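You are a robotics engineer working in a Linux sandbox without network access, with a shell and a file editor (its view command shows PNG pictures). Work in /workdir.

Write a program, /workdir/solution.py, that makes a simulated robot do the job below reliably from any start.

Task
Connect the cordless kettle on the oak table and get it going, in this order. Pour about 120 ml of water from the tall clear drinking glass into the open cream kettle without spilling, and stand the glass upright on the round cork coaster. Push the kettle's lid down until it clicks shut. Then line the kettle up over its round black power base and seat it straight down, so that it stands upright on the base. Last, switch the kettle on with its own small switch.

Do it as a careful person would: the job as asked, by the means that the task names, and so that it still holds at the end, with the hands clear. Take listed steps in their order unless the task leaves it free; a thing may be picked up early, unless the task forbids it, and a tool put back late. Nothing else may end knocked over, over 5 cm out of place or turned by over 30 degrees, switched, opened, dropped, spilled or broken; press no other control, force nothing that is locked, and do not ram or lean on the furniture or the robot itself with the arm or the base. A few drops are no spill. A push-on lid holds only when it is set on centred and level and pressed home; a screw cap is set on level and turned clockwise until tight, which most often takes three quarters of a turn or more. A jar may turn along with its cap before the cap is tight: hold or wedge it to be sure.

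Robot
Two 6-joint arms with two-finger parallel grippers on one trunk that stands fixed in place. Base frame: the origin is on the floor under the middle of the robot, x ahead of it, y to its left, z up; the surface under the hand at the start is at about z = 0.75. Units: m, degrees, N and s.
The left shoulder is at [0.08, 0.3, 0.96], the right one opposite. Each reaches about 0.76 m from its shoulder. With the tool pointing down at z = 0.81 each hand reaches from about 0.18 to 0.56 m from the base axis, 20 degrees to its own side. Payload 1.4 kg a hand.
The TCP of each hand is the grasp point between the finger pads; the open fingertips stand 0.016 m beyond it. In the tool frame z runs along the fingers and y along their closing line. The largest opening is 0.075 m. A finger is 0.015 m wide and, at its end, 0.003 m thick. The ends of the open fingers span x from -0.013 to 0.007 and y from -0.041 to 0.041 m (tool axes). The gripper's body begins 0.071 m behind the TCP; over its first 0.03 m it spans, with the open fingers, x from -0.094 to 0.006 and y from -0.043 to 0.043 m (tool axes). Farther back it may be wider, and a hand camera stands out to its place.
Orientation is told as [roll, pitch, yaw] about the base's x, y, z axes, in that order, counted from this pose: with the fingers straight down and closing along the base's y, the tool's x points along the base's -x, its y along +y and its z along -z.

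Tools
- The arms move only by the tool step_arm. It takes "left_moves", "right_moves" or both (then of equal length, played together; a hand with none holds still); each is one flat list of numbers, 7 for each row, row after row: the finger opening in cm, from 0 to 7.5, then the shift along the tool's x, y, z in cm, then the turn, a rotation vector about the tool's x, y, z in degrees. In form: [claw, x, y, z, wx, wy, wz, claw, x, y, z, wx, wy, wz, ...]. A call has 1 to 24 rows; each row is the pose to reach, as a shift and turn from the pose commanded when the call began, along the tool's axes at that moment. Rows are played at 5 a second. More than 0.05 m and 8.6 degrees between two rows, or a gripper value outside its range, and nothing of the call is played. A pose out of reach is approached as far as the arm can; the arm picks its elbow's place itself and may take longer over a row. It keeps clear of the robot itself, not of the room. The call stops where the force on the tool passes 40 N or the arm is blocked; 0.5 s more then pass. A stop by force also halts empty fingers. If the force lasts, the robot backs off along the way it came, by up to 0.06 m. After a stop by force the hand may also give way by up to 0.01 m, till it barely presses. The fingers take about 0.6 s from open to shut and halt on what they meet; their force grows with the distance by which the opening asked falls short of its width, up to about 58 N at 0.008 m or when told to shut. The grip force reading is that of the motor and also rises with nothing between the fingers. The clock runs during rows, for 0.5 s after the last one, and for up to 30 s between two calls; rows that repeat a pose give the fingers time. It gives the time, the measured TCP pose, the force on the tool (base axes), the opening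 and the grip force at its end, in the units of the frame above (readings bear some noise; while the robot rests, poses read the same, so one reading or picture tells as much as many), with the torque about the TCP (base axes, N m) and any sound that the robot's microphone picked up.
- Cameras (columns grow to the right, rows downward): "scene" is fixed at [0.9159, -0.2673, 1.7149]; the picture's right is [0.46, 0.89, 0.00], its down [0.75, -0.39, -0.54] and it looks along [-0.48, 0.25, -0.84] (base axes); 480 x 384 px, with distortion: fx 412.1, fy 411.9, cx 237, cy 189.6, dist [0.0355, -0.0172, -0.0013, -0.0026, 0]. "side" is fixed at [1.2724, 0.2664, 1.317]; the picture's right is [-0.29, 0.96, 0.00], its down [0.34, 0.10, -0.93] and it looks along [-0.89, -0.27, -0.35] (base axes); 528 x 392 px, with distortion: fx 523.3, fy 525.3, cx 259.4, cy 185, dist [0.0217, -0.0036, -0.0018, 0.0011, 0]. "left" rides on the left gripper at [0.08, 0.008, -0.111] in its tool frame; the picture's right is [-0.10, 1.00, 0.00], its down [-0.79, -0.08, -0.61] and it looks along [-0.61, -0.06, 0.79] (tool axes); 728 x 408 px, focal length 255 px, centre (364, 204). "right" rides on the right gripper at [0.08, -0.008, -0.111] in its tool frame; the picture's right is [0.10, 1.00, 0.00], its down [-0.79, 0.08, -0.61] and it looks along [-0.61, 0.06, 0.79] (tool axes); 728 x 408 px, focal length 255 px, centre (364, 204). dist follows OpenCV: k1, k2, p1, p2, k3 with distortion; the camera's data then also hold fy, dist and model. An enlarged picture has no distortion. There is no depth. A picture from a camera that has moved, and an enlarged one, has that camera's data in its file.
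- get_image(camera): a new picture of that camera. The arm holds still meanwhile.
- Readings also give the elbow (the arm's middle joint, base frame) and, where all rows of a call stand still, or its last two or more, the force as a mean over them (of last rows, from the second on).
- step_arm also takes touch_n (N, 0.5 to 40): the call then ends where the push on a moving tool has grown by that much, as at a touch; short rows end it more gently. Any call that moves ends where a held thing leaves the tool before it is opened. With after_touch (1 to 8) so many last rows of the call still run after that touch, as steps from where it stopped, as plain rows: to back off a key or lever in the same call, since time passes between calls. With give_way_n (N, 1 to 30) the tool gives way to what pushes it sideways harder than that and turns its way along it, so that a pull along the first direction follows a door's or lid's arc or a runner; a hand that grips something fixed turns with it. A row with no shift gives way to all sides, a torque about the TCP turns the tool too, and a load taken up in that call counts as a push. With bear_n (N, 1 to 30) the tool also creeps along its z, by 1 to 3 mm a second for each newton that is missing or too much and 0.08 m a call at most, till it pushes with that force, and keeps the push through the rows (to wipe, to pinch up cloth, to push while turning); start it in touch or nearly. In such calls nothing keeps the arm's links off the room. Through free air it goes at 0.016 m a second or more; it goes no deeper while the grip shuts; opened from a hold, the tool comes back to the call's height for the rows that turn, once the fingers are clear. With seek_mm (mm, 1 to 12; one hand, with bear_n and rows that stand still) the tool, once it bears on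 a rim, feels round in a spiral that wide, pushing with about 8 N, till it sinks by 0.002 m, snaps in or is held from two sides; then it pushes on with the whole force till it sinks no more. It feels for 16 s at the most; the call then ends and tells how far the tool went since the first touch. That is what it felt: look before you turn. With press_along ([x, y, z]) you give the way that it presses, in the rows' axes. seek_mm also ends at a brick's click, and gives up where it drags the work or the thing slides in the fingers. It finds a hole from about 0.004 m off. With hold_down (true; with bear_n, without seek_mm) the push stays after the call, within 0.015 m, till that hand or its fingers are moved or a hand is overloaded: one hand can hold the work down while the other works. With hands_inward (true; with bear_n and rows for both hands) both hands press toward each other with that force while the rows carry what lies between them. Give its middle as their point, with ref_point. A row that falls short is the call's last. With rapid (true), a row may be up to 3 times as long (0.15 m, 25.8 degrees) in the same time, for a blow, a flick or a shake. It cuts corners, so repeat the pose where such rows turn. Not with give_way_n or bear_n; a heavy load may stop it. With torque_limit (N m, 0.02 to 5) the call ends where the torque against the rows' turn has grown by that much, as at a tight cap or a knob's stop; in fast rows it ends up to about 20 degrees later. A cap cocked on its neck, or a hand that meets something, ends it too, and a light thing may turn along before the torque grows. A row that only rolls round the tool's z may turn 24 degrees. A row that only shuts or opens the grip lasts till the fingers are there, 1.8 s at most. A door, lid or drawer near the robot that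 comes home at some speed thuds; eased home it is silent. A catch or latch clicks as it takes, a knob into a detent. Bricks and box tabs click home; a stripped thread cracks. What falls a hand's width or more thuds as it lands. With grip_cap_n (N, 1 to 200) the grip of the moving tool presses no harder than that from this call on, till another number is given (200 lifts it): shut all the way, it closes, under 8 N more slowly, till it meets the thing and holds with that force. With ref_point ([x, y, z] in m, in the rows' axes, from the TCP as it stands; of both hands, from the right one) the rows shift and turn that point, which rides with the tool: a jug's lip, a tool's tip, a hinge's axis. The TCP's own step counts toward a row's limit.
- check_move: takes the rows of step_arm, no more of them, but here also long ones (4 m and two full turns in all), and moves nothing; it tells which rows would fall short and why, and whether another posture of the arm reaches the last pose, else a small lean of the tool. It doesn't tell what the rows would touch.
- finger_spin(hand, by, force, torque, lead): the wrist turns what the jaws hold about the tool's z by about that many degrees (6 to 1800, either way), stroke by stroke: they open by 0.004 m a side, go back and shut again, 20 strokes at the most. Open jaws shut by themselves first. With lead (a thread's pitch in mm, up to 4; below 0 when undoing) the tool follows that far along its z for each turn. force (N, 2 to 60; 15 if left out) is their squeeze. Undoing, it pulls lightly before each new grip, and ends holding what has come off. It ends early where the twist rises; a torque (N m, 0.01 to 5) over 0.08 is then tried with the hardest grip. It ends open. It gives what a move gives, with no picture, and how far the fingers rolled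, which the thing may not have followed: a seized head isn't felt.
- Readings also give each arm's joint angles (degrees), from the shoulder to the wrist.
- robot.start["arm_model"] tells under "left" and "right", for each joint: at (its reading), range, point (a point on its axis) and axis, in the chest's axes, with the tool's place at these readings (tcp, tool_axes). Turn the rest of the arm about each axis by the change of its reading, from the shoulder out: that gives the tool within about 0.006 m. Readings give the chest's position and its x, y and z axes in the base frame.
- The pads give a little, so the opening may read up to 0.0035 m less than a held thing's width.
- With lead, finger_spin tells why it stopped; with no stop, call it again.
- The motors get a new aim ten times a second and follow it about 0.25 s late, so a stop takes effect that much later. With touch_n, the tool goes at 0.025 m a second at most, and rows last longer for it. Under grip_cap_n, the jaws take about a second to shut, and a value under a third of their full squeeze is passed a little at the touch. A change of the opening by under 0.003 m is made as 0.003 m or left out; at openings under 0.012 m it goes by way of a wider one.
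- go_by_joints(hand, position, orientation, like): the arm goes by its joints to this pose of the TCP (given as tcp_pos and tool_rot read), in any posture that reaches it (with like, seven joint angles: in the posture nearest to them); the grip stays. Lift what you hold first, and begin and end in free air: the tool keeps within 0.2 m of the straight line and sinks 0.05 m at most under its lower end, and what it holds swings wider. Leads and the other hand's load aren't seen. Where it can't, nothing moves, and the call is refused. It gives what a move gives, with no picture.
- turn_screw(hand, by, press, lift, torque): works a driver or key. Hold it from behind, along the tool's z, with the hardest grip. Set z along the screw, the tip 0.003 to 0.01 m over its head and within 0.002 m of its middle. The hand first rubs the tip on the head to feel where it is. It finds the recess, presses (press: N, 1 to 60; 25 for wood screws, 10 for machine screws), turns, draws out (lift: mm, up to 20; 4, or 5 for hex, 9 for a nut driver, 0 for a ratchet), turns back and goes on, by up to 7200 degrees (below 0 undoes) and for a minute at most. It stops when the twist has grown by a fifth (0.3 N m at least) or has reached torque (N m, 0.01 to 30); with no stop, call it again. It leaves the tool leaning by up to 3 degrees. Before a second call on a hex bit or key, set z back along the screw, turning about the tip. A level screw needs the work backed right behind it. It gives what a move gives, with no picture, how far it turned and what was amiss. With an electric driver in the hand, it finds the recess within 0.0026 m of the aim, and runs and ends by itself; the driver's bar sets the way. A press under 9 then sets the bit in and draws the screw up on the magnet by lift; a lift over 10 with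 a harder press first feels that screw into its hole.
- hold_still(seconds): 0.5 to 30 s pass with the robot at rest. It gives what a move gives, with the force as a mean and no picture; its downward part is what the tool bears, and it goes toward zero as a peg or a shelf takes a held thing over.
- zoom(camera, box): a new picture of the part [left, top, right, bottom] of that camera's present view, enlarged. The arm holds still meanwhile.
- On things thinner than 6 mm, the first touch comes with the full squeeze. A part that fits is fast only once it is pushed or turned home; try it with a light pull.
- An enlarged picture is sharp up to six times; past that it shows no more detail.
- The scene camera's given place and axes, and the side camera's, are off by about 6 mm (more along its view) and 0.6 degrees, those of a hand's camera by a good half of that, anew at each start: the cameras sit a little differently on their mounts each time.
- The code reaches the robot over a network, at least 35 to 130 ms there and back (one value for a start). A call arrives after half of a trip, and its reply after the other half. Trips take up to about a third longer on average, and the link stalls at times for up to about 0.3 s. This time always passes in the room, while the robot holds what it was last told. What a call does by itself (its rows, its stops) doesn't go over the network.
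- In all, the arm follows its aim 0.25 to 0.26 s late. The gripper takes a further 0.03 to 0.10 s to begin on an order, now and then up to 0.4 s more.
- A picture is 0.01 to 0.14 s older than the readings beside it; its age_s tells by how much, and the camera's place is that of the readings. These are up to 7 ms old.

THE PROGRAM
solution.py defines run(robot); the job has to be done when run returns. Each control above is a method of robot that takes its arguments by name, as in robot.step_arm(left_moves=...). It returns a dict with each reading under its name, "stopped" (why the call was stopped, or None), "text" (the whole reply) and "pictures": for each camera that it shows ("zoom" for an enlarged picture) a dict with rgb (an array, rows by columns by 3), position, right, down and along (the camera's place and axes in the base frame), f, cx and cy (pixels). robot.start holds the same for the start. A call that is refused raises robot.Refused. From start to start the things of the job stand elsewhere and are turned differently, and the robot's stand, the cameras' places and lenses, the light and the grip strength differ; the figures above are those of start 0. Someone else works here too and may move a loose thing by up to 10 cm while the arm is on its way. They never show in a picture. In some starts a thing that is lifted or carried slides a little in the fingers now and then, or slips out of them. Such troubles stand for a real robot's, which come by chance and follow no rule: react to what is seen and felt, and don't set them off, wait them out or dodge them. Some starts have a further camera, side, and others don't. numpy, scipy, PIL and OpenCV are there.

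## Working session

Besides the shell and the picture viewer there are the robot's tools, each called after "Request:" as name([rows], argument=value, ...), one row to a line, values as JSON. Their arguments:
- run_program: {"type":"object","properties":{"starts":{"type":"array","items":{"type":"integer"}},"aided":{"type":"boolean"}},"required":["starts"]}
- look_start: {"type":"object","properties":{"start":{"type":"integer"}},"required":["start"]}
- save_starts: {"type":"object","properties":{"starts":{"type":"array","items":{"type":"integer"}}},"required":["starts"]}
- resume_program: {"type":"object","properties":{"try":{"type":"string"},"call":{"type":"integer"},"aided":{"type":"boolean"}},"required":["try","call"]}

Start 0 reads:
time: 0.0
left_tcp_pos: [0.3976, 0.3026, 0.8852]
left_tool_rot: [0.3, -0.2, -0.1]
left_force: [0.1, -0.6, 0.1]
left_wrist_torque: [0.02, -0.04, 0.02]
left_grip_width: 0.0749
left_gripper_force: 0.2
left_joint angles: [-0.2, 26.6, 0.0, 93.3, 59.8, 90.3, -0.3]
left_elbow: [0.198, 0.3012, 1.196]
right_tcp_pos: [0.3987, -0.3007, 0.8845]
right_tool_rot: [0.4, -0.4, 0.0]
right_force: [-0.3, -0.6, 0.1]
right_wrist_torque: [-0.02, 0.01, 0.01]
right_grip_width: 0.0749
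right_gripper_force: 0.1
right_joint angles: [-0.3, 26.8, 0.0, 93.2, 59.6, 89.6, -0.3]
right_elbow: [0.199, -0.301, 1.1962]
chest position: [-0.0003, -0.0001, 0.9599]
chest axes: [[1.0, 0.0, 0.0], [0.0, 1.0, 0.0], [0.0, 0.0, 1.0]]
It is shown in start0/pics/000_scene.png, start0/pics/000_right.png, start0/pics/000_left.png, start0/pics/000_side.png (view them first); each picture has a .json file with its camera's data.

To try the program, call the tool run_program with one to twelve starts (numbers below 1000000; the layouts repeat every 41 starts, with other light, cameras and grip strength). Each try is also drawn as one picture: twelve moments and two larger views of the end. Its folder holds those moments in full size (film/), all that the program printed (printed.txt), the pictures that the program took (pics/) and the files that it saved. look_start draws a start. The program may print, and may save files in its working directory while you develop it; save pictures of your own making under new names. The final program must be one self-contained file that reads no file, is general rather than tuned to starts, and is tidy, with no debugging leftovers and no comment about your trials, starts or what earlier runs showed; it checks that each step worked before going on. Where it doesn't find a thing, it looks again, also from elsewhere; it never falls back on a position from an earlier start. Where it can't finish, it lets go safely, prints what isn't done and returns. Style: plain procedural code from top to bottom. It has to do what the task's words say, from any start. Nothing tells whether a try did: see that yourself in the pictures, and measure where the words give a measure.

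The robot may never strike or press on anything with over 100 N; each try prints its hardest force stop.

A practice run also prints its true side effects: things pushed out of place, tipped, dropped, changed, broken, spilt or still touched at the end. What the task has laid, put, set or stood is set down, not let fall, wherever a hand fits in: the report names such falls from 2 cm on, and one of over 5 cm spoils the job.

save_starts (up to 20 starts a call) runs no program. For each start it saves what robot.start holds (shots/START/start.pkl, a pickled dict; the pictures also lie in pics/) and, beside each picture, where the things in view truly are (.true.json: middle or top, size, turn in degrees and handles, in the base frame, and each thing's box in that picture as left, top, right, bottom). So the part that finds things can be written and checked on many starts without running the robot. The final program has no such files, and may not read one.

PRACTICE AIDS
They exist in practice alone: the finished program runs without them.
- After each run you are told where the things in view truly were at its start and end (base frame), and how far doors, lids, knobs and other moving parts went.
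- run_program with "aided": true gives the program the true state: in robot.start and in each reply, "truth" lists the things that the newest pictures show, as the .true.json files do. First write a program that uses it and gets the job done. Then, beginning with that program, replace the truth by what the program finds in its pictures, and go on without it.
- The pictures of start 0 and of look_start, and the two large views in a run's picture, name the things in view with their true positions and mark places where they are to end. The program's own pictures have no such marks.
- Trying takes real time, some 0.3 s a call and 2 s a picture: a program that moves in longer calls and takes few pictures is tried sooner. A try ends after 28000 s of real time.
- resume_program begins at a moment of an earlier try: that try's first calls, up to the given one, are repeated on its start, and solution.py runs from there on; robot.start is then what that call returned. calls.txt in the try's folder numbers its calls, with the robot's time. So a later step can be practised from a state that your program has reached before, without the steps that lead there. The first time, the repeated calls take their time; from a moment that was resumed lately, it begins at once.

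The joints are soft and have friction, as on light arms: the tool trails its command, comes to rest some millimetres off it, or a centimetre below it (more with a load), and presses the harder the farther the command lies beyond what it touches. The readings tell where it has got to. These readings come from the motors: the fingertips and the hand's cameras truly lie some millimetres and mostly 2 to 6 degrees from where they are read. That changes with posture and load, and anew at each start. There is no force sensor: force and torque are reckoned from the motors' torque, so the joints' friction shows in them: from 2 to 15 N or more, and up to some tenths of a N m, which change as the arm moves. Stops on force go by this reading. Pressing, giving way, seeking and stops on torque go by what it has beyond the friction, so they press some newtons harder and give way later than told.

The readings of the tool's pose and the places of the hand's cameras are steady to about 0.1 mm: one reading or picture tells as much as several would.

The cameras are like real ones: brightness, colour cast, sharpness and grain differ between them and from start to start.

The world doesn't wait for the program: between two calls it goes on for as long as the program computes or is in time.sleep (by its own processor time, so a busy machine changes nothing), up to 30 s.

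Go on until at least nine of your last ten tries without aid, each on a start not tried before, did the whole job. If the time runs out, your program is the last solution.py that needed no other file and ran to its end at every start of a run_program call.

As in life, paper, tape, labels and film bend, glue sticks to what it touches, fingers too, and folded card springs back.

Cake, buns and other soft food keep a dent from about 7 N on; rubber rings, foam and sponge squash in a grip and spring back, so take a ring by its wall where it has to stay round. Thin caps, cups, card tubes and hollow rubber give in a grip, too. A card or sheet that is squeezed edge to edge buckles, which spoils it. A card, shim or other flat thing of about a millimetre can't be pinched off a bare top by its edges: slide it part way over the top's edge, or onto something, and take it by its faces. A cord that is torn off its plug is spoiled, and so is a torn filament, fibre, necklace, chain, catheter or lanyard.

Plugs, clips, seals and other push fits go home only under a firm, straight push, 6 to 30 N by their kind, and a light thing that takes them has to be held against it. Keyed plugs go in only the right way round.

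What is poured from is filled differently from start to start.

```bash
cd /workdir; ls -laR . | head -50; cat start0/pics/*.json; nproc; free -g; python3 -c "import cv2, scipy, numpy; print(cv2.__version__, scipy.__version__, numpy.__version__)"; pip list 2>/dev/null
```

```text
.:
total 16
drwxr-xr-x  4 agent agent 4096 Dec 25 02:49 .
drwxr-xr-x 22 root  root  4096 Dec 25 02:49 ..
drwxr-xr-x  2 agent agent 4096 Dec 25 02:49 pics
drwxr-xr-x  3 agent agent 4096 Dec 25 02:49 start0

./pics:
total 8
drwxr-xr-x 2 agent agent 4096 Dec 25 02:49 .
drwxr-xr-x 4 agent agent 4096 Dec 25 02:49 ..

./start0:
total 12
drwxr-xr-x 3 agent agent 4096 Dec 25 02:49 .
drwxr-xr-x 4 agent agent 4096 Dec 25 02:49 ..
drwxr-xr-x 2 agent agent 4096 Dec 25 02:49 pics

./start0/pics:
total 1480
drwxr-xr-x 2 agent agent   4096 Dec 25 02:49 .
drwxr-xr-x 3 agent agent   4096 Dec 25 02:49 ..
-rw-r--r-- 1 agent agent    197 Jan  1  1970 000_left.json
-rw-r--r-- 1 agent agent 389223 Jan  1  1970 000_left.png
-rw-r--r-- 1 agent agent    197 Jan  1  1970 000_right.json
-rw-r--r-- 1 agent agent 435872 Jan  1  1970 000_right.png
-rw-r--r-- 1 agent agent    277 Jan  1  1970 000_scene.json
-rw-r--r-- 1 agent agent 313935 Jan  1  1970 000_scene.png
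-rw-r--r-- 1 agent agent    276 Jan  1  1970 000_side.json
-rw-r--r-- 1 agent agent 343328 Jan  1  1970 000_side.png
{"position": [0.3168, 0.3094, 0.9951], "right": [0.0986, 0.9951, 0.0065], "down": [0.7851, -0.0817, 0.614], "along": [0.6116, -0.0554, -0.7893], "f": 254.7, "cx": 364.0, "cy": 204.0, "age_s": 0.05}{"position": [0.317, -0.3106, 0.995], "right": [-0.0973, 0.9952, 0.0061], "down": [0.7832, 0.0727, 0.6175], "along": [0.6142, 0.0649, -0.7866], "f": 254.7, "cx": 364.0, "cy": 204.0, "age_s": 0.028}{"position": [0.9159, -0.2673, 1.7149], "right": [0.459, 0.8885, 0.0], "down": [0.7479, -0.3863, -0.5398], "along": [-0.4796, 0.2478, -0.8418], "f": 412.1, "cx": 237.0, "cy": 189.6, "fy": 411.9, "dist": [0.0355, -0.0172, -0.0013, -0.0026, 0], "model": "radial", "age_s": 0.037}{"position": [1.2724, 0.2664, 1.317], "right": [-0.2916, 0.9565, 0.0], "down": [0.3395, 0.1035, -0.9349], "along": [-0.8943, -0.2726, -0.3549], "f": 523.3, "cx": 259.4, "cy": 185.0, "fy": 525.3, "dist": [0.0217, -0.0036, -0.0018, 0.0011, 0], "model": "radial", "age_s": 0.055}2
               total        used        free      shared  buff/cache   available
Mem:               3           0           3           0           0           3
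Swap:              0           0           0
4.12.0 1.16.1 2.3.5
```

View /workdir/start0/pics/000_scene.png

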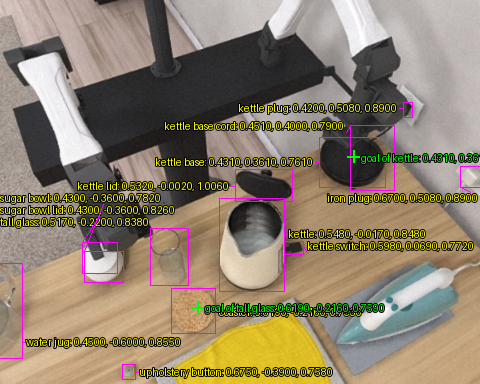

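View /workdir/start0/pics/000_side.png

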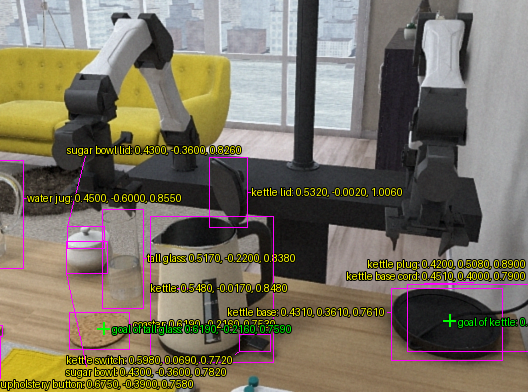

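View /workdir/start0/pics/000_left.png

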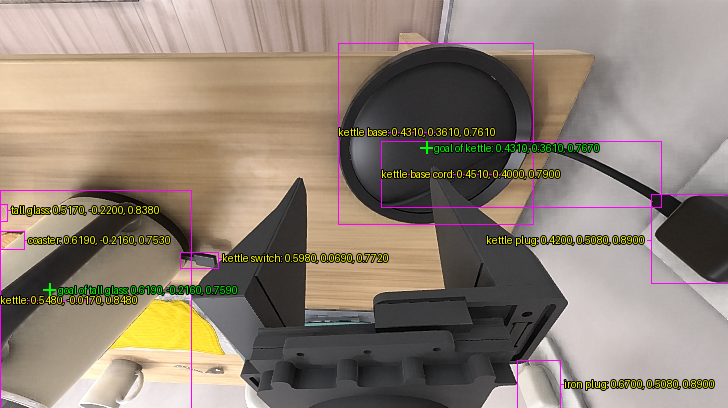

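View /workdir/start0/pics/000_right.png

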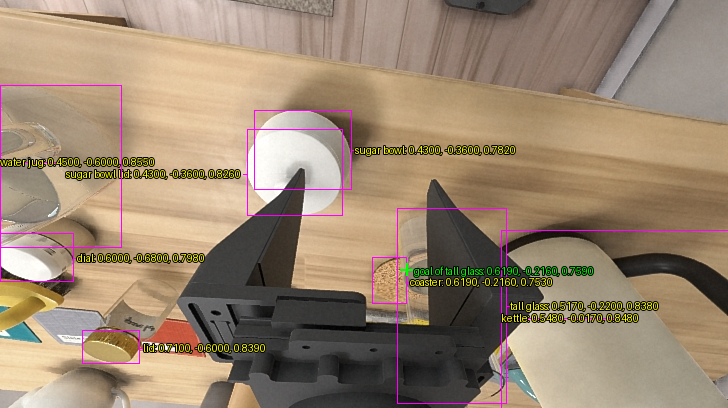

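Request:
save_starts(starts=[0,1,2,3,4,5,6,7,8,9,10,11,12,13,14,15,16,17,18,19])

```text
shots/0: start.pkl, pics/000_scene.true.json, pics/000_right.true.json, pics/000_left.true.json, pics/000_side.true.json
shots/1: start.pkl, pics/000_scene.true.json, pics/000_right.true.json, pics/000_left.true.json, pics/000_side.true.json
shots/2: start.pkl, pics/000_scene.true.json, pics/000_right.true.json, pics/000_left.true.json, pics/000_side.true.json
shots/3: start.pkl, pics/000_scene.true.json, pics/000_right.true.json, pics/000_left.true.json, pics/000_side.true.json
shots/4: start.pkl, pics/000_scene.true.json, pics/000_right.true.json, pics/000_left.true.json, pics/000_side.true.json
shots/5: start.pkl, pics/000_scene.true.json, pics/000_right.true.json, pics/000_left.true.json, pics/000_side.true.json
shots/6: start.pkl, pics/000_scene.true.json, pics/000_right.true.json, pics/000_left.true.json, pics/000_side.true.json
shots/7: start.pkl, pics/000_scene.true.json, pics/000_right.true.json, pics/000_left.true.json, pics/000_side.true.json
shots/8: start.pkl, pics/000_scene.true.json, pics/000_right.true.json, pics/000_left.true.json, pics/000_side.true.json
shots/9: start.pkl, pics/000_scene.true.json, pics/000_right.true.json, pics/000_left.true.json, pics/000_side.true.json
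shots/10: start.pkl, pics/000_scene.true.json, pics/000_right.true.json, pics/000_left.true.json, pics/000_side.true.json
shots/11: start.pkl, pics/000_scene.true.json, pics/000_right.true.json, pics/000_left.true.json, pics/000_side.true.json
shots/12: start.pkl, pics/000_scene.true.json, pics/000_right.true.json, pics/000_left.true.json, pics/000_side.true.json
shots/13: start.pkl, pics/000_scene.true.json, pics/000_right.true.json, pics/000_left.true.json, pics/000_side.true.json
shots/14: start.pkl, pics/000_scene.true.json, pics/000_right.true.json, pics/000_left.true.json, pics/000_side.true.json
shots/15: start.pkl, pics/000_scene.true.json, pics/000_right.true.json, pics/000_left.true.json, pics/000_side.true.json
shots/16: start.pkl, pics/000_scene.true.json, pics/000_right.true.json, pics/000_left.true.json, pics/000_side.true.json
shots/17: start.pkl, pics/000_scene.true.json, pics/000_right.true.json, pics/000_left.true.json, pics/000_side.true.json
shots/18: start.pkl, pics/000_scene.true.json, pics/000_right.true.json, pics/000_left.true.json, pics/000_side.true.json
shots/19: start.pkl, pics/000_scene.true.json, pics/000_right.true.json, pics/000_left.true.json, pics/000_side.true.json
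```

Request:
save_starts(starts=[20,21,22,23,24,25,26,27,28,29,30,31,32,33,34,35,36,37,38,39])

```text
shots/20: start.pkl, pics/000_scene.true.json, pics/000_right.true.json, pics/000_left.true.json, pics/000_side.true.json
shots/21: start.pkl, pics/000_scene.true.json, pics/000_right.true.json, pics/000_left.true.json, pics/000_side.true.json
shots/22: start.pkl, pics/000_scene.true.json, pics/000_right.true.json, pics/000_left.true.json, pics/000_side.true.json
shots/23: start.pkl, pics/000_scene.true.json, pics/000_right.true.json, pics/000_left.true.json, pics/000_side.true.json
shots/24: start.pkl, pics/000_scene.true.json, pics/000_right.true.json, pics/000_left.true.json, pics/000_side.true.json
shots/25: start.pkl, pics/000_scene.true.json, pics/000_right.true.json, pics/000_left.true.json, pics/000_side.true.json
shots/26: start.pkl, pics/000_scene.true.json, pics/000_right.true.json, pics/000_left.true.json, pics/000_side.true.json
shots/27: start.pkl, pics/000_scene.true.json, pics/000_right.true.json, pics/000_left.true.json, pics/000_side.true.json
shots/28: start.pkl, pics/000_scene.true.json, pics/000_right.true.json, pics/000_left.true.json, pics/000_side.true.json
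shots/29: start.pkl, pics/000_scene.true.json, pics/000_right.true.json, pics/000_left.true.json, pics/000_side.true.json
shots/30: start.pkl, pics/000_scene.true.json, pics/000_right.true.json, pics/000_left.true.json, pics/000_side.true.json
shots/31: start.pkl, pics/000_scene.true.json, pics/000_right.true.json, pics/000_left.true.json, pics/000_side.true.json
shots/32: start.pkl, pics/000_scene.true.json, pics/000_right.true.json, pics/000_left.true.json, pics/000_side.true.json
shots/33: start.pkl, pics/000_scene.true.json, pics/000_right.true.json, pics/000_left.true.json, pics/000_side.true.json
shots/34: start.pkl, pics/000_scene.true.json, pics/000_right.true.json, pics/000_left.true.json, pics/000_side.true.json
shots/35: start.pkl, pics/000_scene.true.json, pics/000_right.true.json, pics/000_left.true.json, pics/000_side.true.json
shots/36: start.pkl, pics/000_scene.true.json, pics/000_right.true.json, pics/000_left.true.json, pics/000_side.true.json
shots/37: start.pkl, pics/000_scene.true.json, pics/000_right.true.json, pics/000_left.true.json, pics/000_side.true.json
shots/38: start.pkl, pics/000_scene.true.json, pics/000_right.true.json, pics/000_left.true.json, pics/000_side.true.json
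shots/39: start.pkl, pics/000_scene.true.json, pics/000_right.true.json, pics/000_left.true.json, pics/000_side.true.json
```

```bash
cd /workdir; ls -la shots/0 shots/0/pics; python3 - <<'E'
import pickle, json, pprint
s=pickle.load(open('shots/0/start.pkl','rb'))
for k,v in s.items():
    if k=='pictures':
        for c,p in v.items(): print(c,{a:(b.shape if a=='rgb' else b) for a,b in p.items()})
    else: print(k,':',v)
print(open('shots/0/pics/000_scene.true.json').read())
E
```

```text
shots/0:
total 2904
drwxr-xr-x  3 agent agent    4096 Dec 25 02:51 .
drwxr-xr-x 42 agent agent    4096 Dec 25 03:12 ..
drwxr-xr-x  2 agent agent    4096 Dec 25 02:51 pics
-rw-r--r--  1 agent agent 2961270 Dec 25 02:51 start.pkl

shots/0/pics:
total 1484
drwxr-xr-x 2 agent agent   4096 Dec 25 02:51 .
drwxr-xr-x 3 agent agent   4096 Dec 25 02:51 ..
-rw-r--r-- 1 agent agent    197 Jan  1  1970 000_left.json
-rw-r--r-- 1 agent agent 386513 Jan  1  1970 000_left.png
-rw-r--r-- 1 agent agent   2739 Jan  1  1970 000_left.true.json
-rw-r--r-- 1 agent agent    197 Jan  1  1970 000_right.json
-rw-r--r-- 1 agent agent 444848 Jan  1  1970 000_right.png
-rw-r--r-- 1 agent agent   2742 Jan  1  1970 000_right.true.json
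-rw-r--r-- 1 agent agent    277 Jan  1  1970 000_scene.json
-rw-r--r-- 1 agent agent 299542 Jan  1  1970 000_scene.png
-rw-r--r-- 1 agent agent   2891 Jan  1  1970 000_scene.true.json
-rw-r--r-- 1 agent agent    276 Jan  1  1970 000_side.json
-rw-r--r-- 1 agent agent 337572 Jan  1  1970 000_side.png
-rw-r--r-- 1 agent agent   2859 Jan  1  1970 000_side.true.json
stopped : None
text : time: 0.0
left_tcp_pos: [0.3976, 0.3026, 0.8852]
left_tool_rot: [0.3, -0.2, -0.1]
left_force: [0.1, -0.6, 0.1]
left_wrist_torque: [0.02, -0.04, 0.02]
left_grip_width: 0.0749
left_gripper_force: 0.2
left_joint angles: [-0.2, 26.6, 0.0, 93.3, 59.8, 90.3, -0.3]
left_elbow: [0.198, 0.3012, 1.196]
right_tcp_pos: [0.3987, -0.3007, 0.8845]
right_tool_rot: [0.4, -0.4, 0.0]
right_force: [-0.3, -0.6, 0.1]
right_wrist_torque: [-0.02, 0.01, 0.01]
right_grip_width: 0.0749
right_gripper_force: 0.1
right_joint angles: [-0.3, 26.8, 0.0, 93.2, 59.6, 89.6, -0.3]
right_elbow: [0.199, -0.301, 1.1962]
chest position: [-0.0003, -0.0001, 0.9599]
chest axes: [[1.0, 0.0, 0.0], [0.0, 1.0, 0.0], [0.0, 0.0, 1.0]]
time : 0.0
left_tcp_pos : [0.3976, 0.3026, 0.8852]
left_tool_rot : [0.3, -0.2, -0.1]
left_force : [0.1, -0.6, 0.1]
left_wrist_torque : [0.02, -0.04, 0.02]
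left_grip_width : 0.0749
left_gripper_force : 0.2
left_joint angles : [-0.2, 26.6, 0.0, 93.3, 59.8, 90.3, -0.3]
left_elbow : [0.198, 0.3012, 1.196]
right_tcp_pos : [0.3987, -0.3007, 0.8845]
right_tool_rot : [0.4, -0.4, 0.0]
right_force : [-0.3, -0.6, 0.1]
right_wrist_torque : [-0.02, 0.01, 0.01]
right_grip_width : 0.0749
right_gripper_force : 0.1
right_joint angles : [-0.3, 26.8, 0.0, 93.2, 59.6, 89.6, -0.3]
right_elbow : [0.199, -0.301, 1.1962]
chest position : [-0.0003, -0.0001, 0.9599]
chest axes : [[1.0, 0.0, 0.0], [0.0, 1.0, 0.0], [0.0, 0.0, 1.0]]
scene {'position': array([ 0.9159, -0.2673,  1.7149]), 'right': array([0.459 , 0.8885, 0.    ]), 'down': array([ 0.7479, -0.3863, -0.5398]), 'along': array([-0.4796,  0.2478, -0.8418]), 'f': 412.1, 'cx': 237.0, 'cy': 189.6, 'fy': 411.9, 'dist': array([ 0.0355, -0.0172, -0.0013, -0.0026,  0.    ]), 'model': 'radial', 'age_s': 0.037, 'rgb': (384, 480, 3)}
right {'position': array([ 0.317 , -0.3106,  0.995 ]), 'right': array([-0.0973,  0.9952,  0.0061]), 'down': array([0.7832, 0.0727, 0.6175]), 'along': array([ 0.6142,  0.0649, -0.7866]), 'f': 254.7, 'cx': 364.0, 'cy': 204.0, 'age_s': 0.028, 'rgb': (408, 728, 3)}
left {'position': array([0.3168, 0.3094, 0.9951]), 'right': array([0.0986, 0.9951, 0.0065]), 'down': array([ 0.7851, -0.0817,  0.614 ]), 'along': array([ 0.6116, -0.0554, -0.7893]), 'f': 254.7, 'cx': 364.0, 'cy': 204.0, 'age_s': 0.05, 'rgb': (408, 728, 3)}
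side {'position': array([1.2724, 0.2664, 1.317 ]), 'right': array([-0.2916,  0.9565,  0.    ]), 'down': array([ 0.3395,  0.1035, -0.9349]), 'along': array([-0.8943, -0.2726, -0.3549]), 'f': 523.3, 'cx': 259.4, 'cy': 185.0, 'fy': 525.3, 'dist': array([ 0.0217, -0.0036, -0.0018,  0.0011,  0.    ]), 'model': 'radial', 'age_s': 0.055, 'rgb': (392, 528, 3)}
arm_model : {'left': {'at': [-0.22, 26.65, 0.0, 93.27, 59.85, 90.34, -0.27], 'range': [[-148.0, 173.0], [-88.0, 118.0], [0.0, 0.0], [2.0, 175.0], [-88.0, 88.0], [2.0, 178.0], [-118.0, 118.0]], 'point': [[0.06, 0.3, -0.0409], [0.08, 0.3001, 0.0], [0.08, 0.3001, 0.0], [0.1984, 0.3005, 0.236], [0.4407, 0.3015, 0.1658], [0.4805, 0.3016, 0.0919], [0.4411, 0.3017, 0.0565]], 'axis': [[0.0, 0.0, -1.0], [-0.0039, 1.0, 0.0], [0.0, 0.0, 0.0], [-0.0039, 1.0, 0.0], [-0.0039, 1.0, 0.0], [1.0, 0.0039, 0.004], [-0.004, -0.0059, 1.0]], 'slides': [False, False, False, False, False, False, False], 'tcp': [0.3976, 0.3025, -0.0747], 'tool_axes': [[-1.0, 0.0009, -0.004], [0.0009, 1.0, 0.0059], [0.004, 0.0059, -1.0]]}, 'right': {'at': [-0.28, 26.8, 0.0, 93.23, 59.57, 89.62, -0.27], 'range': [[-148.0, 173.0], [-88.0, 118.0], [0.0, 0.0], [2.0, 175.0], [-88.0, 88.0], [2.0, 178.0], [-118.0, 118.0]], 'point': [[0.06, -0.3, -0.0409], [0.08, -0.3001, 0.0], [0.08, -0.3001, 0.0], [0.199, -0.3006, 0.2356], [0.4412, -0.3018, 0.165], [0.4812, -0.302, 0.0913], [0.4419, -0.3016, 0.0557]], 'axis': [[0.0, 0.0, 1.0], [0.0048, 1.0, 0.0], [0.0, 0.0, 0.0], [0.0048, 1.0, 0.0], [0.0048, 1.0, 0.0], [-1.0, 0.0048, -0.007], [0.007, 0.0065, -1.0]], 'slides': [False, False, False, False, False, False, False], 'tcp': [0.3988, -0.3008, -0.0756], 'tool_axes': [[-1.0, 0.0001, -0.007], [0.0001, 1.0, 0.0065], [0.007, 0.0065, -1.0]]}}
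{"time_s": 0.0, "things": [{"name": "tall glass", "centre": [0.517, -0.22, 0.838], "size": [0.06, 0.06, 0.176], "yaw": -179.0, "tilt": 0, "foot_top_z": [0.75, 0.926], "box": [150, 228, 188, 285]}, {"name": "kettle", "centre": [0.548, -0.017, 0.848], "size": [0.219, 0.156, 0.196], "yaw": 136.0, "tilt": 0, "foot_top_z": [0.75, 0.946], "handles": [[0.481, 0.048, 0.863]], "box": [219, 198, 284, 291]}, {"name": "coaster", "centre": [0.619, -0.216, 0.753], "size": [0.1, 0.1, 0.006], "yaw": 92.0, "tilt": 0, "foot_top_z": [0.75, 0.756], "box": [171, 288, 215, 333]}, {"name": "kettle lid", "centre": [0.532, -0.002, 1.006], "handles": [[0.518, 0.013, 1.026]], "moves": "turns", "axis": [-0.7, -0.72, 0.0], "pivot": [0.527, 0.004, 0.949], "now": 81.8, "shut_open": [0.0, 82.0], "box": [235, 169, 292, 201]}, {"name": "kettle base", "top": [0.431, 0.361, 0.767], "size": [0.02, 0.02], "yaw": -53.0}, {"name": "kettle switch", "centre": [0.598, 0.069, 0.772], "handles": [[0.6, 0.074, 0.776]], "moves": "turns", "axis": [-0.97, 0.25, 0.0], "pivot": [0.589, 0.031, 0.772], "now": 0.0, "shut_open": [0.0, 14.0], "box": [284, 241, 303, 254]}, {"name": "sugar bowl lid", "centre": [0.43, -0.36, 0.826], "size": [0.078, 0.078, 0.036], "yaw": 90.0, "tilt": 0, "foot_top_z": [0.808, 0.844], "handles": [[0.43, -0.36, 0.84]], "box": [82, 242, 117, 273]}, {"name": "sugar bowl", "centre": [0.43, -0.36, 0.782], "size": [0.089, 0.089, 0.065], "yaw": 90.0, "tilt": 0, "foot_top_z": [0.75, 0.815], "box": [84, 251, 123, 282]}, {"name": "kettle base", "centre": [0.431, 0.361, 0.761], "size": [0.179, 0.179, 0.023], "yaw": -53.0, "tilt": 0, "foot_top_z": [0.75, 0.773], "box": [319, 137, 385, 187]}, {"name": "kettle base cord", "centre": [0.451, 0.4, 0.79], "corners": [[0.42, 0.496, 0.853], [0.506, 0.305, 0.76], [0.514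, 0.311, 0.753], [0.42, 0.497, 0.86]], "top_z": 0.86, "box": [350, 125, 394, 190]}, {"name": "kettle plug", "centre": [0.42, 0.508, 0.89], "size": [0.036, 0.04, 0.043], "yaw": 0.0, "tilt": 90, "foot_top_z": [0.87, 0.91], "box": [403, 102, 412, 117]}, {"name": "water jug", "centre": [0.45, -0.6, 0.855], "size": [0.175, 0.119, 0.21], "yaw": 120.0, "tilt": 0, "foot_top_z": [0.75, 0.96], "handles": [[0.41, -0.53, 0.884]], "box": [-10, 263, 22, 358]}, {"name": "upholstery button", "centre": [0.675, -0.39, 0.758], "size": [0.028, 0.028, 0.017], "yaw": 90.0, "tilt": 0, "foot_top_z": [0.75, 0.767], "box": [122, 364, 135, 379]}, {"name": "iron plug", "centre": [0.67, 0.508, 0.89], "size": [0.036, 0.04, 0.043], "yaw": 0.0, "tilt": 90, "foot_top_z": [0.87, 0.91], "box": [460, 166, 481, 187]}, {"name": "lid", "centre": [0.71, -0.6, 0.839], "size": [0.058, 0.057, 0.015], "yaw": 90.0, "tilt": 0, "foot_top_z": [0.831, 0.846]}, {"name": "dial", "centre": [0.6, -0.68, 0.798], "moves": "turns", "axis": [0.0, 0.0, -1.0], "pivot": [0.6, -0.68, 0.789], "now": 0.0, "shut_open": [0.0, 355.0]}]}
```

```bash
cd /workdir; mkdir -p dev v; cat > dev/truth.py <<'E'
import pickle, json, glob, numpy as np
def things(s):
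    d={}
    for f in sorted(glob.glob(f'/workdir/shots/{s}/pics/*.true.json')):
        for t in json.load(open(f))['things']:
            k=t['name']+('_top' if 'top' in t else '')
            d.setdefault(k,t)
    return d
def start(s): return pickle.load(open(f'/workdir/shots/{s}/start.pkl','rb'))
E
python3 - <<'E'
import sys; sys.path.insert(0,'dev')
from truth import *
for s in range(40):
    d=things(s); st=start(s)
    g=d['tall glass'];k=d['kettle'];c=d['coaster'];b=d['kettle base']
    print(s,'G',g['centre'],g['size'][0],g['size'][2],'K',k['centre'],k['size'],k['yaw'],'C',c['centre'][:2],c['size'][0],'B',b['centre'][:2],b['size'][0],list(st['pictures'])[3:],st['pictures']['scene']['position'])
E
```

```text
0 G [0.517, -0.22, 0.838] 0.06 0.176 K [0.548, -0.017, 0.848] [0.219, 0.156, 0.196] 136.0 C [0.619, -0.216] 0.1 B [0.431, 0.361] 0.179 ['side'] [ 0.9159 -0.2673  1.7149]
1 G [0.3, -0.296, 0.838] 0.06 0.176 K [0.437, -0.112, 0.848] [0.219, 0.156, 0.196] 0.0 C [0.484, -0.305] 0.1 B [0.428, 0.279] 0.179 ['side'] [0.8081 0.1517 1.7621]
2 G [0.36, -0.29, 0.838] 0.06 0.176 K [0.509, -0.036, 0.848] [0.219, 0.156, 0.196] 174.0 C [0.568, -0.219] 0.1 B [0.371, 0.207] 0.179 ['side'] [0.9419 0.2559 1.6309]
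3 G [0.393, -0.133, 0.838] 0.06 0.176 K [0.531, 0.001, 0.848] [0.219, 0.156, 0.196] 3.0 C [0.578, -0.216] 0.1 B [0.431, 0.411] 0.179 ['side'] [ 0.9565 -0.2292  1.6968]
4 G [0.568, -0.156, 0.838] 0.06 0.176 K [0.526, -0.002, 0.848] [0.219, 0.156, 0.196] 10.0 C [0.668, -0.271] 0.1 B [0.491, 0.348] 0.179 ['side'] [ 0.2596 -0.5028  1.7415]
5 G [0.491, -0.224, 0.838] 0.06 0.176 K [0.557, -0.059, 0.848] [0.219, 0.156, 0.196] 7.0 C [0.616, -0.227] 0.1 B [0.602, 0.279] 0.179 ['side'] [ 0.4651 -0.5485  1.7049]
6 G [0.493, -0.153, 0.838] 0.06 0.176 K [0.532, 0.011, 0.848] [0.219, 0.156, 0.196] 174.0 C [0.656, -0.29] 0.1 B [0.473, 0.271] 0.179 ['side'] [1.1894 0.3463 1.9901]
7 G [0.354, -0.251, 0.838] 0.06 0.176 K [0.466, 0.012, 0.848] [0.219, 0.156, 0.196] -5.0 C [0.491, -0.145] 0.1 B [0.434, 0.288] 0.179 ['side'] [ 0.8285 -0.2281  1.6564]
8 G [0.486, -0.117, 0.838] 0.06 0.176 K [0.523, 0.041, 0.848] [0.219, 0.156, 0.196] 172.0 C [0.581, -0.295] 0.1 B [0.545, 0.313] 0.179 ['side'] [ 1.0848 -0.1025  1.6428]
9 G [0.392, -0.2, 0.838] 0.06 0.176 K [0.515, -0.046, 0.848] [0.219, 0.156, 0.196] -3.0 C [0.59, -0.291] 0.1 B [0.512, 0.257] 0.179 ['side'] [ 1.1307 -0.9355  2.2299]
10 G [0.473, -0.222, 0.838] 0.06 0.176 K [0.555, -0.06, 0.848] [0.219, 0.156, 0.196] 175.0 C [0.62, -0.245] 0.1 B [0.535, 0.26] 0.179 ['side'] [ 1.1653 -0.1296  1.5321]
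11 G [0.447, -0.252, 0.838] 0.06 0.176 K [0.458, -0.088, 0.848] [0.219, 0.156, 0.196] 169.0 C [0.604, -0.29] 0.1 B [0.44, 0.253] 0.179 ['side'] [ 1.2768 -0.3686  1.886 ]
12 G [0.391, -0.31, 0.838] 0.06 0.176 K [0.459, -0.045, 0.848] [0.219, 0.156, 0.196] 60.0 C [0.554, -0.331] 0.1 B [0.538, 0.299] 0.179 ['side'] [ 0.4602 -0.7849  1.7034]
13 G [0.574, -0.153, 0.838] 0.06 0.176 K [0.533, -0.003, 0.848] [0.219, 0.156, 0.196] -174.0 C [0.662, -0.279] 0.1 B [0.549, 0.238] 0.179 ['side'] [1.0311 0.2028 1.7016]
14 G [0.425, -0.142, 0.838] 0.06 0.176 K [0.534, 0.027, 0.848] [0.219, 0.156, 0.196] -9.0 C [0.571, -0.249] 0.1 B [0.431, 0.411] 0.179 ['side'] [ 0.8803 -0.5662  1.5247]
15 G [0.422, -0.278, 0.838] 0.06 0.176 K [0.494, -0.008, 0.848] [0.219, 0.156, 0.196] -159.0 C [0.611, -0.333] 0.1 B [0.458, 0.318] 0.179 ['side'] [1.0154 0.1112 1.6874]
16 G [0.333, -0.128, 0.838] 0.06 0.176 K [0.468, 0.035, 0.848] [0.219, 0.156, 0.196] -4.0 C [0.476, -0.135] 0.1 B [0.443, 0.325] 0.179 ['side'] [ 0.9215 -0.0079  1.6312]
17 G [0.378, -0.253, 0.838] 0.06 0.176 K [0.476, -0.035, 0.848] [0.219, 0.156, 0.196] -160.0 C [0.519, -0.244] 0.1 B [0.39, 0.251] 0.179 ['side'] [0.9406 0.0825 1.6948]
18 G [0.484, -0.204, 0.838] 0.06 0.176 K [0.598, -0.005, 0.848] [0.219, 0.156, 0.196] -125.0 C [0.671, -0.246] 0.1 B [0.544, 0.295] 0.179 ['side'] [ 1.1291 -0.6714  1.8649]
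19 G [0.328, -0.257, 0.838] 0.06 0.176 K [0.495, -0.008, 0.848] [0.219, 0.156, 0.196] 35.0 C [0.533, -0.216] 0.1 B [0.398, 0.327] 0.179 ['side'] [ 0.5964 -0.9121  2.3433]
20 G [0.479, -0.311, 0.838] 0.06 0.176 K [0.52, -0.075, 0.848] [0.219, 0.156, 0.196] -82.0 C [0.71, -0.348] 0.1 B [0.531, 0.311] 0.179 ['side'] [ 0.1286 -0.6524  1.7185]
21 G [0.441, -0.22, 0.838] 0.06 0.176 K [0.442, -0.044, 0.848] [0.219, 0.156, 0.196] 90.0 C [0.568, -0.306] 0.1 B [0.495, 0.259] 0.179 ['side'] [ 0.7424 -0.5596  1.6747]
22 G [0.371, -0.224, 0.838] 0.06 0.176 K [0.479, -0.011, 0.848] [0.219, 0.156, 0.196] 81.0 C [0.506, -0.332] 0.1 B [0.424, 0.23] 0.179 ['side'] [ 1.3256 -1.0428  1.922 ]
23 G [0.343, -0.23, 0.838] 0.06 0.176 K [0.48, 0.021, 0.848] [0.219, 0.156, 0.196] 90.0 C [0.54, -0.182] 0.1 B [0.486, 0.306] 0.179 ['side'] [ 0.8999 -0.3818  1.5854]
24 G [0.326, -0.129, 0.838] 0.06 0.176 K [0.493, -0.027, 0.848] [0.219, 0.156, 0.196] 86.0 C [0.578, -0.206] 0.1 B [0.453, 0.382] 0.179 ['side'] [ 1.3732 -0.4303  1.6113]
25 G [0.442, -0.168, 0.838] 0.06 0.176 K [0.506, 0.049, 0.848] [0.219, 0.156, 0.196] 10.0 C [0.623, -0.196] 0.1 B [0.481, 0.361] 0.179 ['side'] [ 0.7247 -0.4834  1.684 ]
26 G [0.441, -0.289, 0.838] 0.06 0.176 K [0.452, -0.068, 0.848] [0.219, 0.156, 0.196] 109.0 C [0.58, -0.305] 0.1 B [0.484, 0.281] 0.179 ['side'] [ 0.9499 -0.3817  1.6579]
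27 G [0.359, -0.185, 0.838] 0.06 0.176 K [0.52, 0.02, 0.848] [0.219, 0.156, 0.196] -108.0 C [0.533, -0.275] 0.1 B [0.498, 0.28] 0.179 ['side'] [0.8206 0.2961 1.7412]
28 G [0.366, -0.236, 0.838] 0.06 0.176 K [0.493, -0.021, 0.848] [0.219, 0.156, 0.196] 84.0 C [0.515, -0.25] 0.1 B [0.503, 0.34] 0.179 ['side'] [1.1273 0.168  1.4665]
29 G [0.342, -0.243, 0.838] 0.06 0.176 K [0.502, 0.007, 0.848] [0.219, 0.156, 0.196] -163.0 C [0.543, -0.234] 0.1 B [0.51, 0.313] 0.179 ['side'] [0.9314 0.1326 1.7208]
30 G [0.345, -0.15, 0.838] 0.06 0.176 K [0.482, -0.008, 0.848] [0.219, 0.156, 0.196] -2.0 C [0.522, -0.266] 0.1 B [0.381, 0.411] 0.179 ['side'] [ 0.7691 -0.5182  1.666 ]
31 G [0.502, -0.3, 0.838] 0.06 0.176 K [0.522, -0.076, 0.848] [0.219, 0.156, 0.196] 95.0 C [0.712, -0.152] 0.1 B [0.531, 0.311] 0.179 ['side'] [ 0.6539 -0.8048  1.6609]
32 G [0.464, -0.302, 0.838] 0.06 0.176 K [0.433, -0.109, 0.848] [0.219, 0.156, 0.196] 5.0 C [0.598, -0.345] 0.1 B [0.516, 0.254] 0.179 ['side'] [-0.1662 -0.9878  2.3351]
33 G [0.388, -0.167, 0.838] 0.06 0.176 K [0.485, 0.006, 0.848] [0.219, 0.156, 0.196] -4.0 C [0.566, -0.181] 0.1 B [0.452, 0.348] 0.179 ['side'] [ 0.7618 -0.6376  1.4459]
34 G [0.34, -0.193, 0.838] 0.06 0.176 K [0.458, -0.007, 0.848] [0.219, 0.156, 0.196] 15.0 C [0.527, -0.176] 0.1 B [0.398, 0.276] 0.179 ['side'] [ 0.8951 -0.3207  1.583 ]
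35 G [0.406, -0.14, 0.838] 0.06 0.176 K [0.527, 0.016, 0.848] [0.219, 0.156, 0.196] -171.0 C [0.585, -0.234] 0.1 B [0.44, 0.246] 0.179 ['side'] [1.1001 0.1777 1.5569]
36 G [0.409, -0.183, 0.838] 0.06 0.176 K [0.523, 0.02, 0.848] [0.219, 0.156, 0.196] -8.0 C [0.617, -0.213] 0.1 B [0.519, 0.401] 0.179 ['side'] [0.9471 0.3795 1.7259]
37 G [0.483, -0.263, 0.838] 0.06 0.176 K [0.532, 0.006, 0.848] [0.219, 0.156, 0.196] -18.0 C [0.644, -0.334] 0.1 B [0.524, 0.286] 0.179 ['side'] [0.9984 0.1269 1.7505]
38 G [0.39, -0.12, 0.838] 0.06 0.176 K [0.567, 0.051, 0.848] [0.219, 0.156, 0.196] -90.0 C [0.596, -0.152] 0.1 B [0.431, 0.411] 0.179 ['side'] [ 1.2239 -0.4986  2.3176]
39 G [0.333, -0.079, 0.838] 0.06 0.176 K [0.492, 0.101, 0.848] [0.219, 0.156, 0.196] 103.0 C [0.529, -0.172] 0.1 B [0.409, 0.366] 0.179 ['side'] [0.957  0.4177 1.5235]
```

```bash
cd /workdir; python3 - <<'E'
import sys; sys.path.insert(0,'dev')
from truth import *
import cv2
for b in range(4):
    ims=[]
    for s in range(b*12,min(40,b*12+12)):
        im=start(s)['pictures']['scene']['rgb'][:,:,::-1].copy()
        im=cv2.resize(im,(480,384))
        cv2.putText(im,str(s),(5,25),0,0.8,(0,0,255),2); ims.append(im)
    while len(ims)<12: ims.append(ims[0]*0)
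    cv2.imwrite(f'v/m{b}.jpg',np.vstack([np.hstack(ims[i*4:i*4+4]) for i in range(3)]),[1,92])
E
```

```text
(no output)
```

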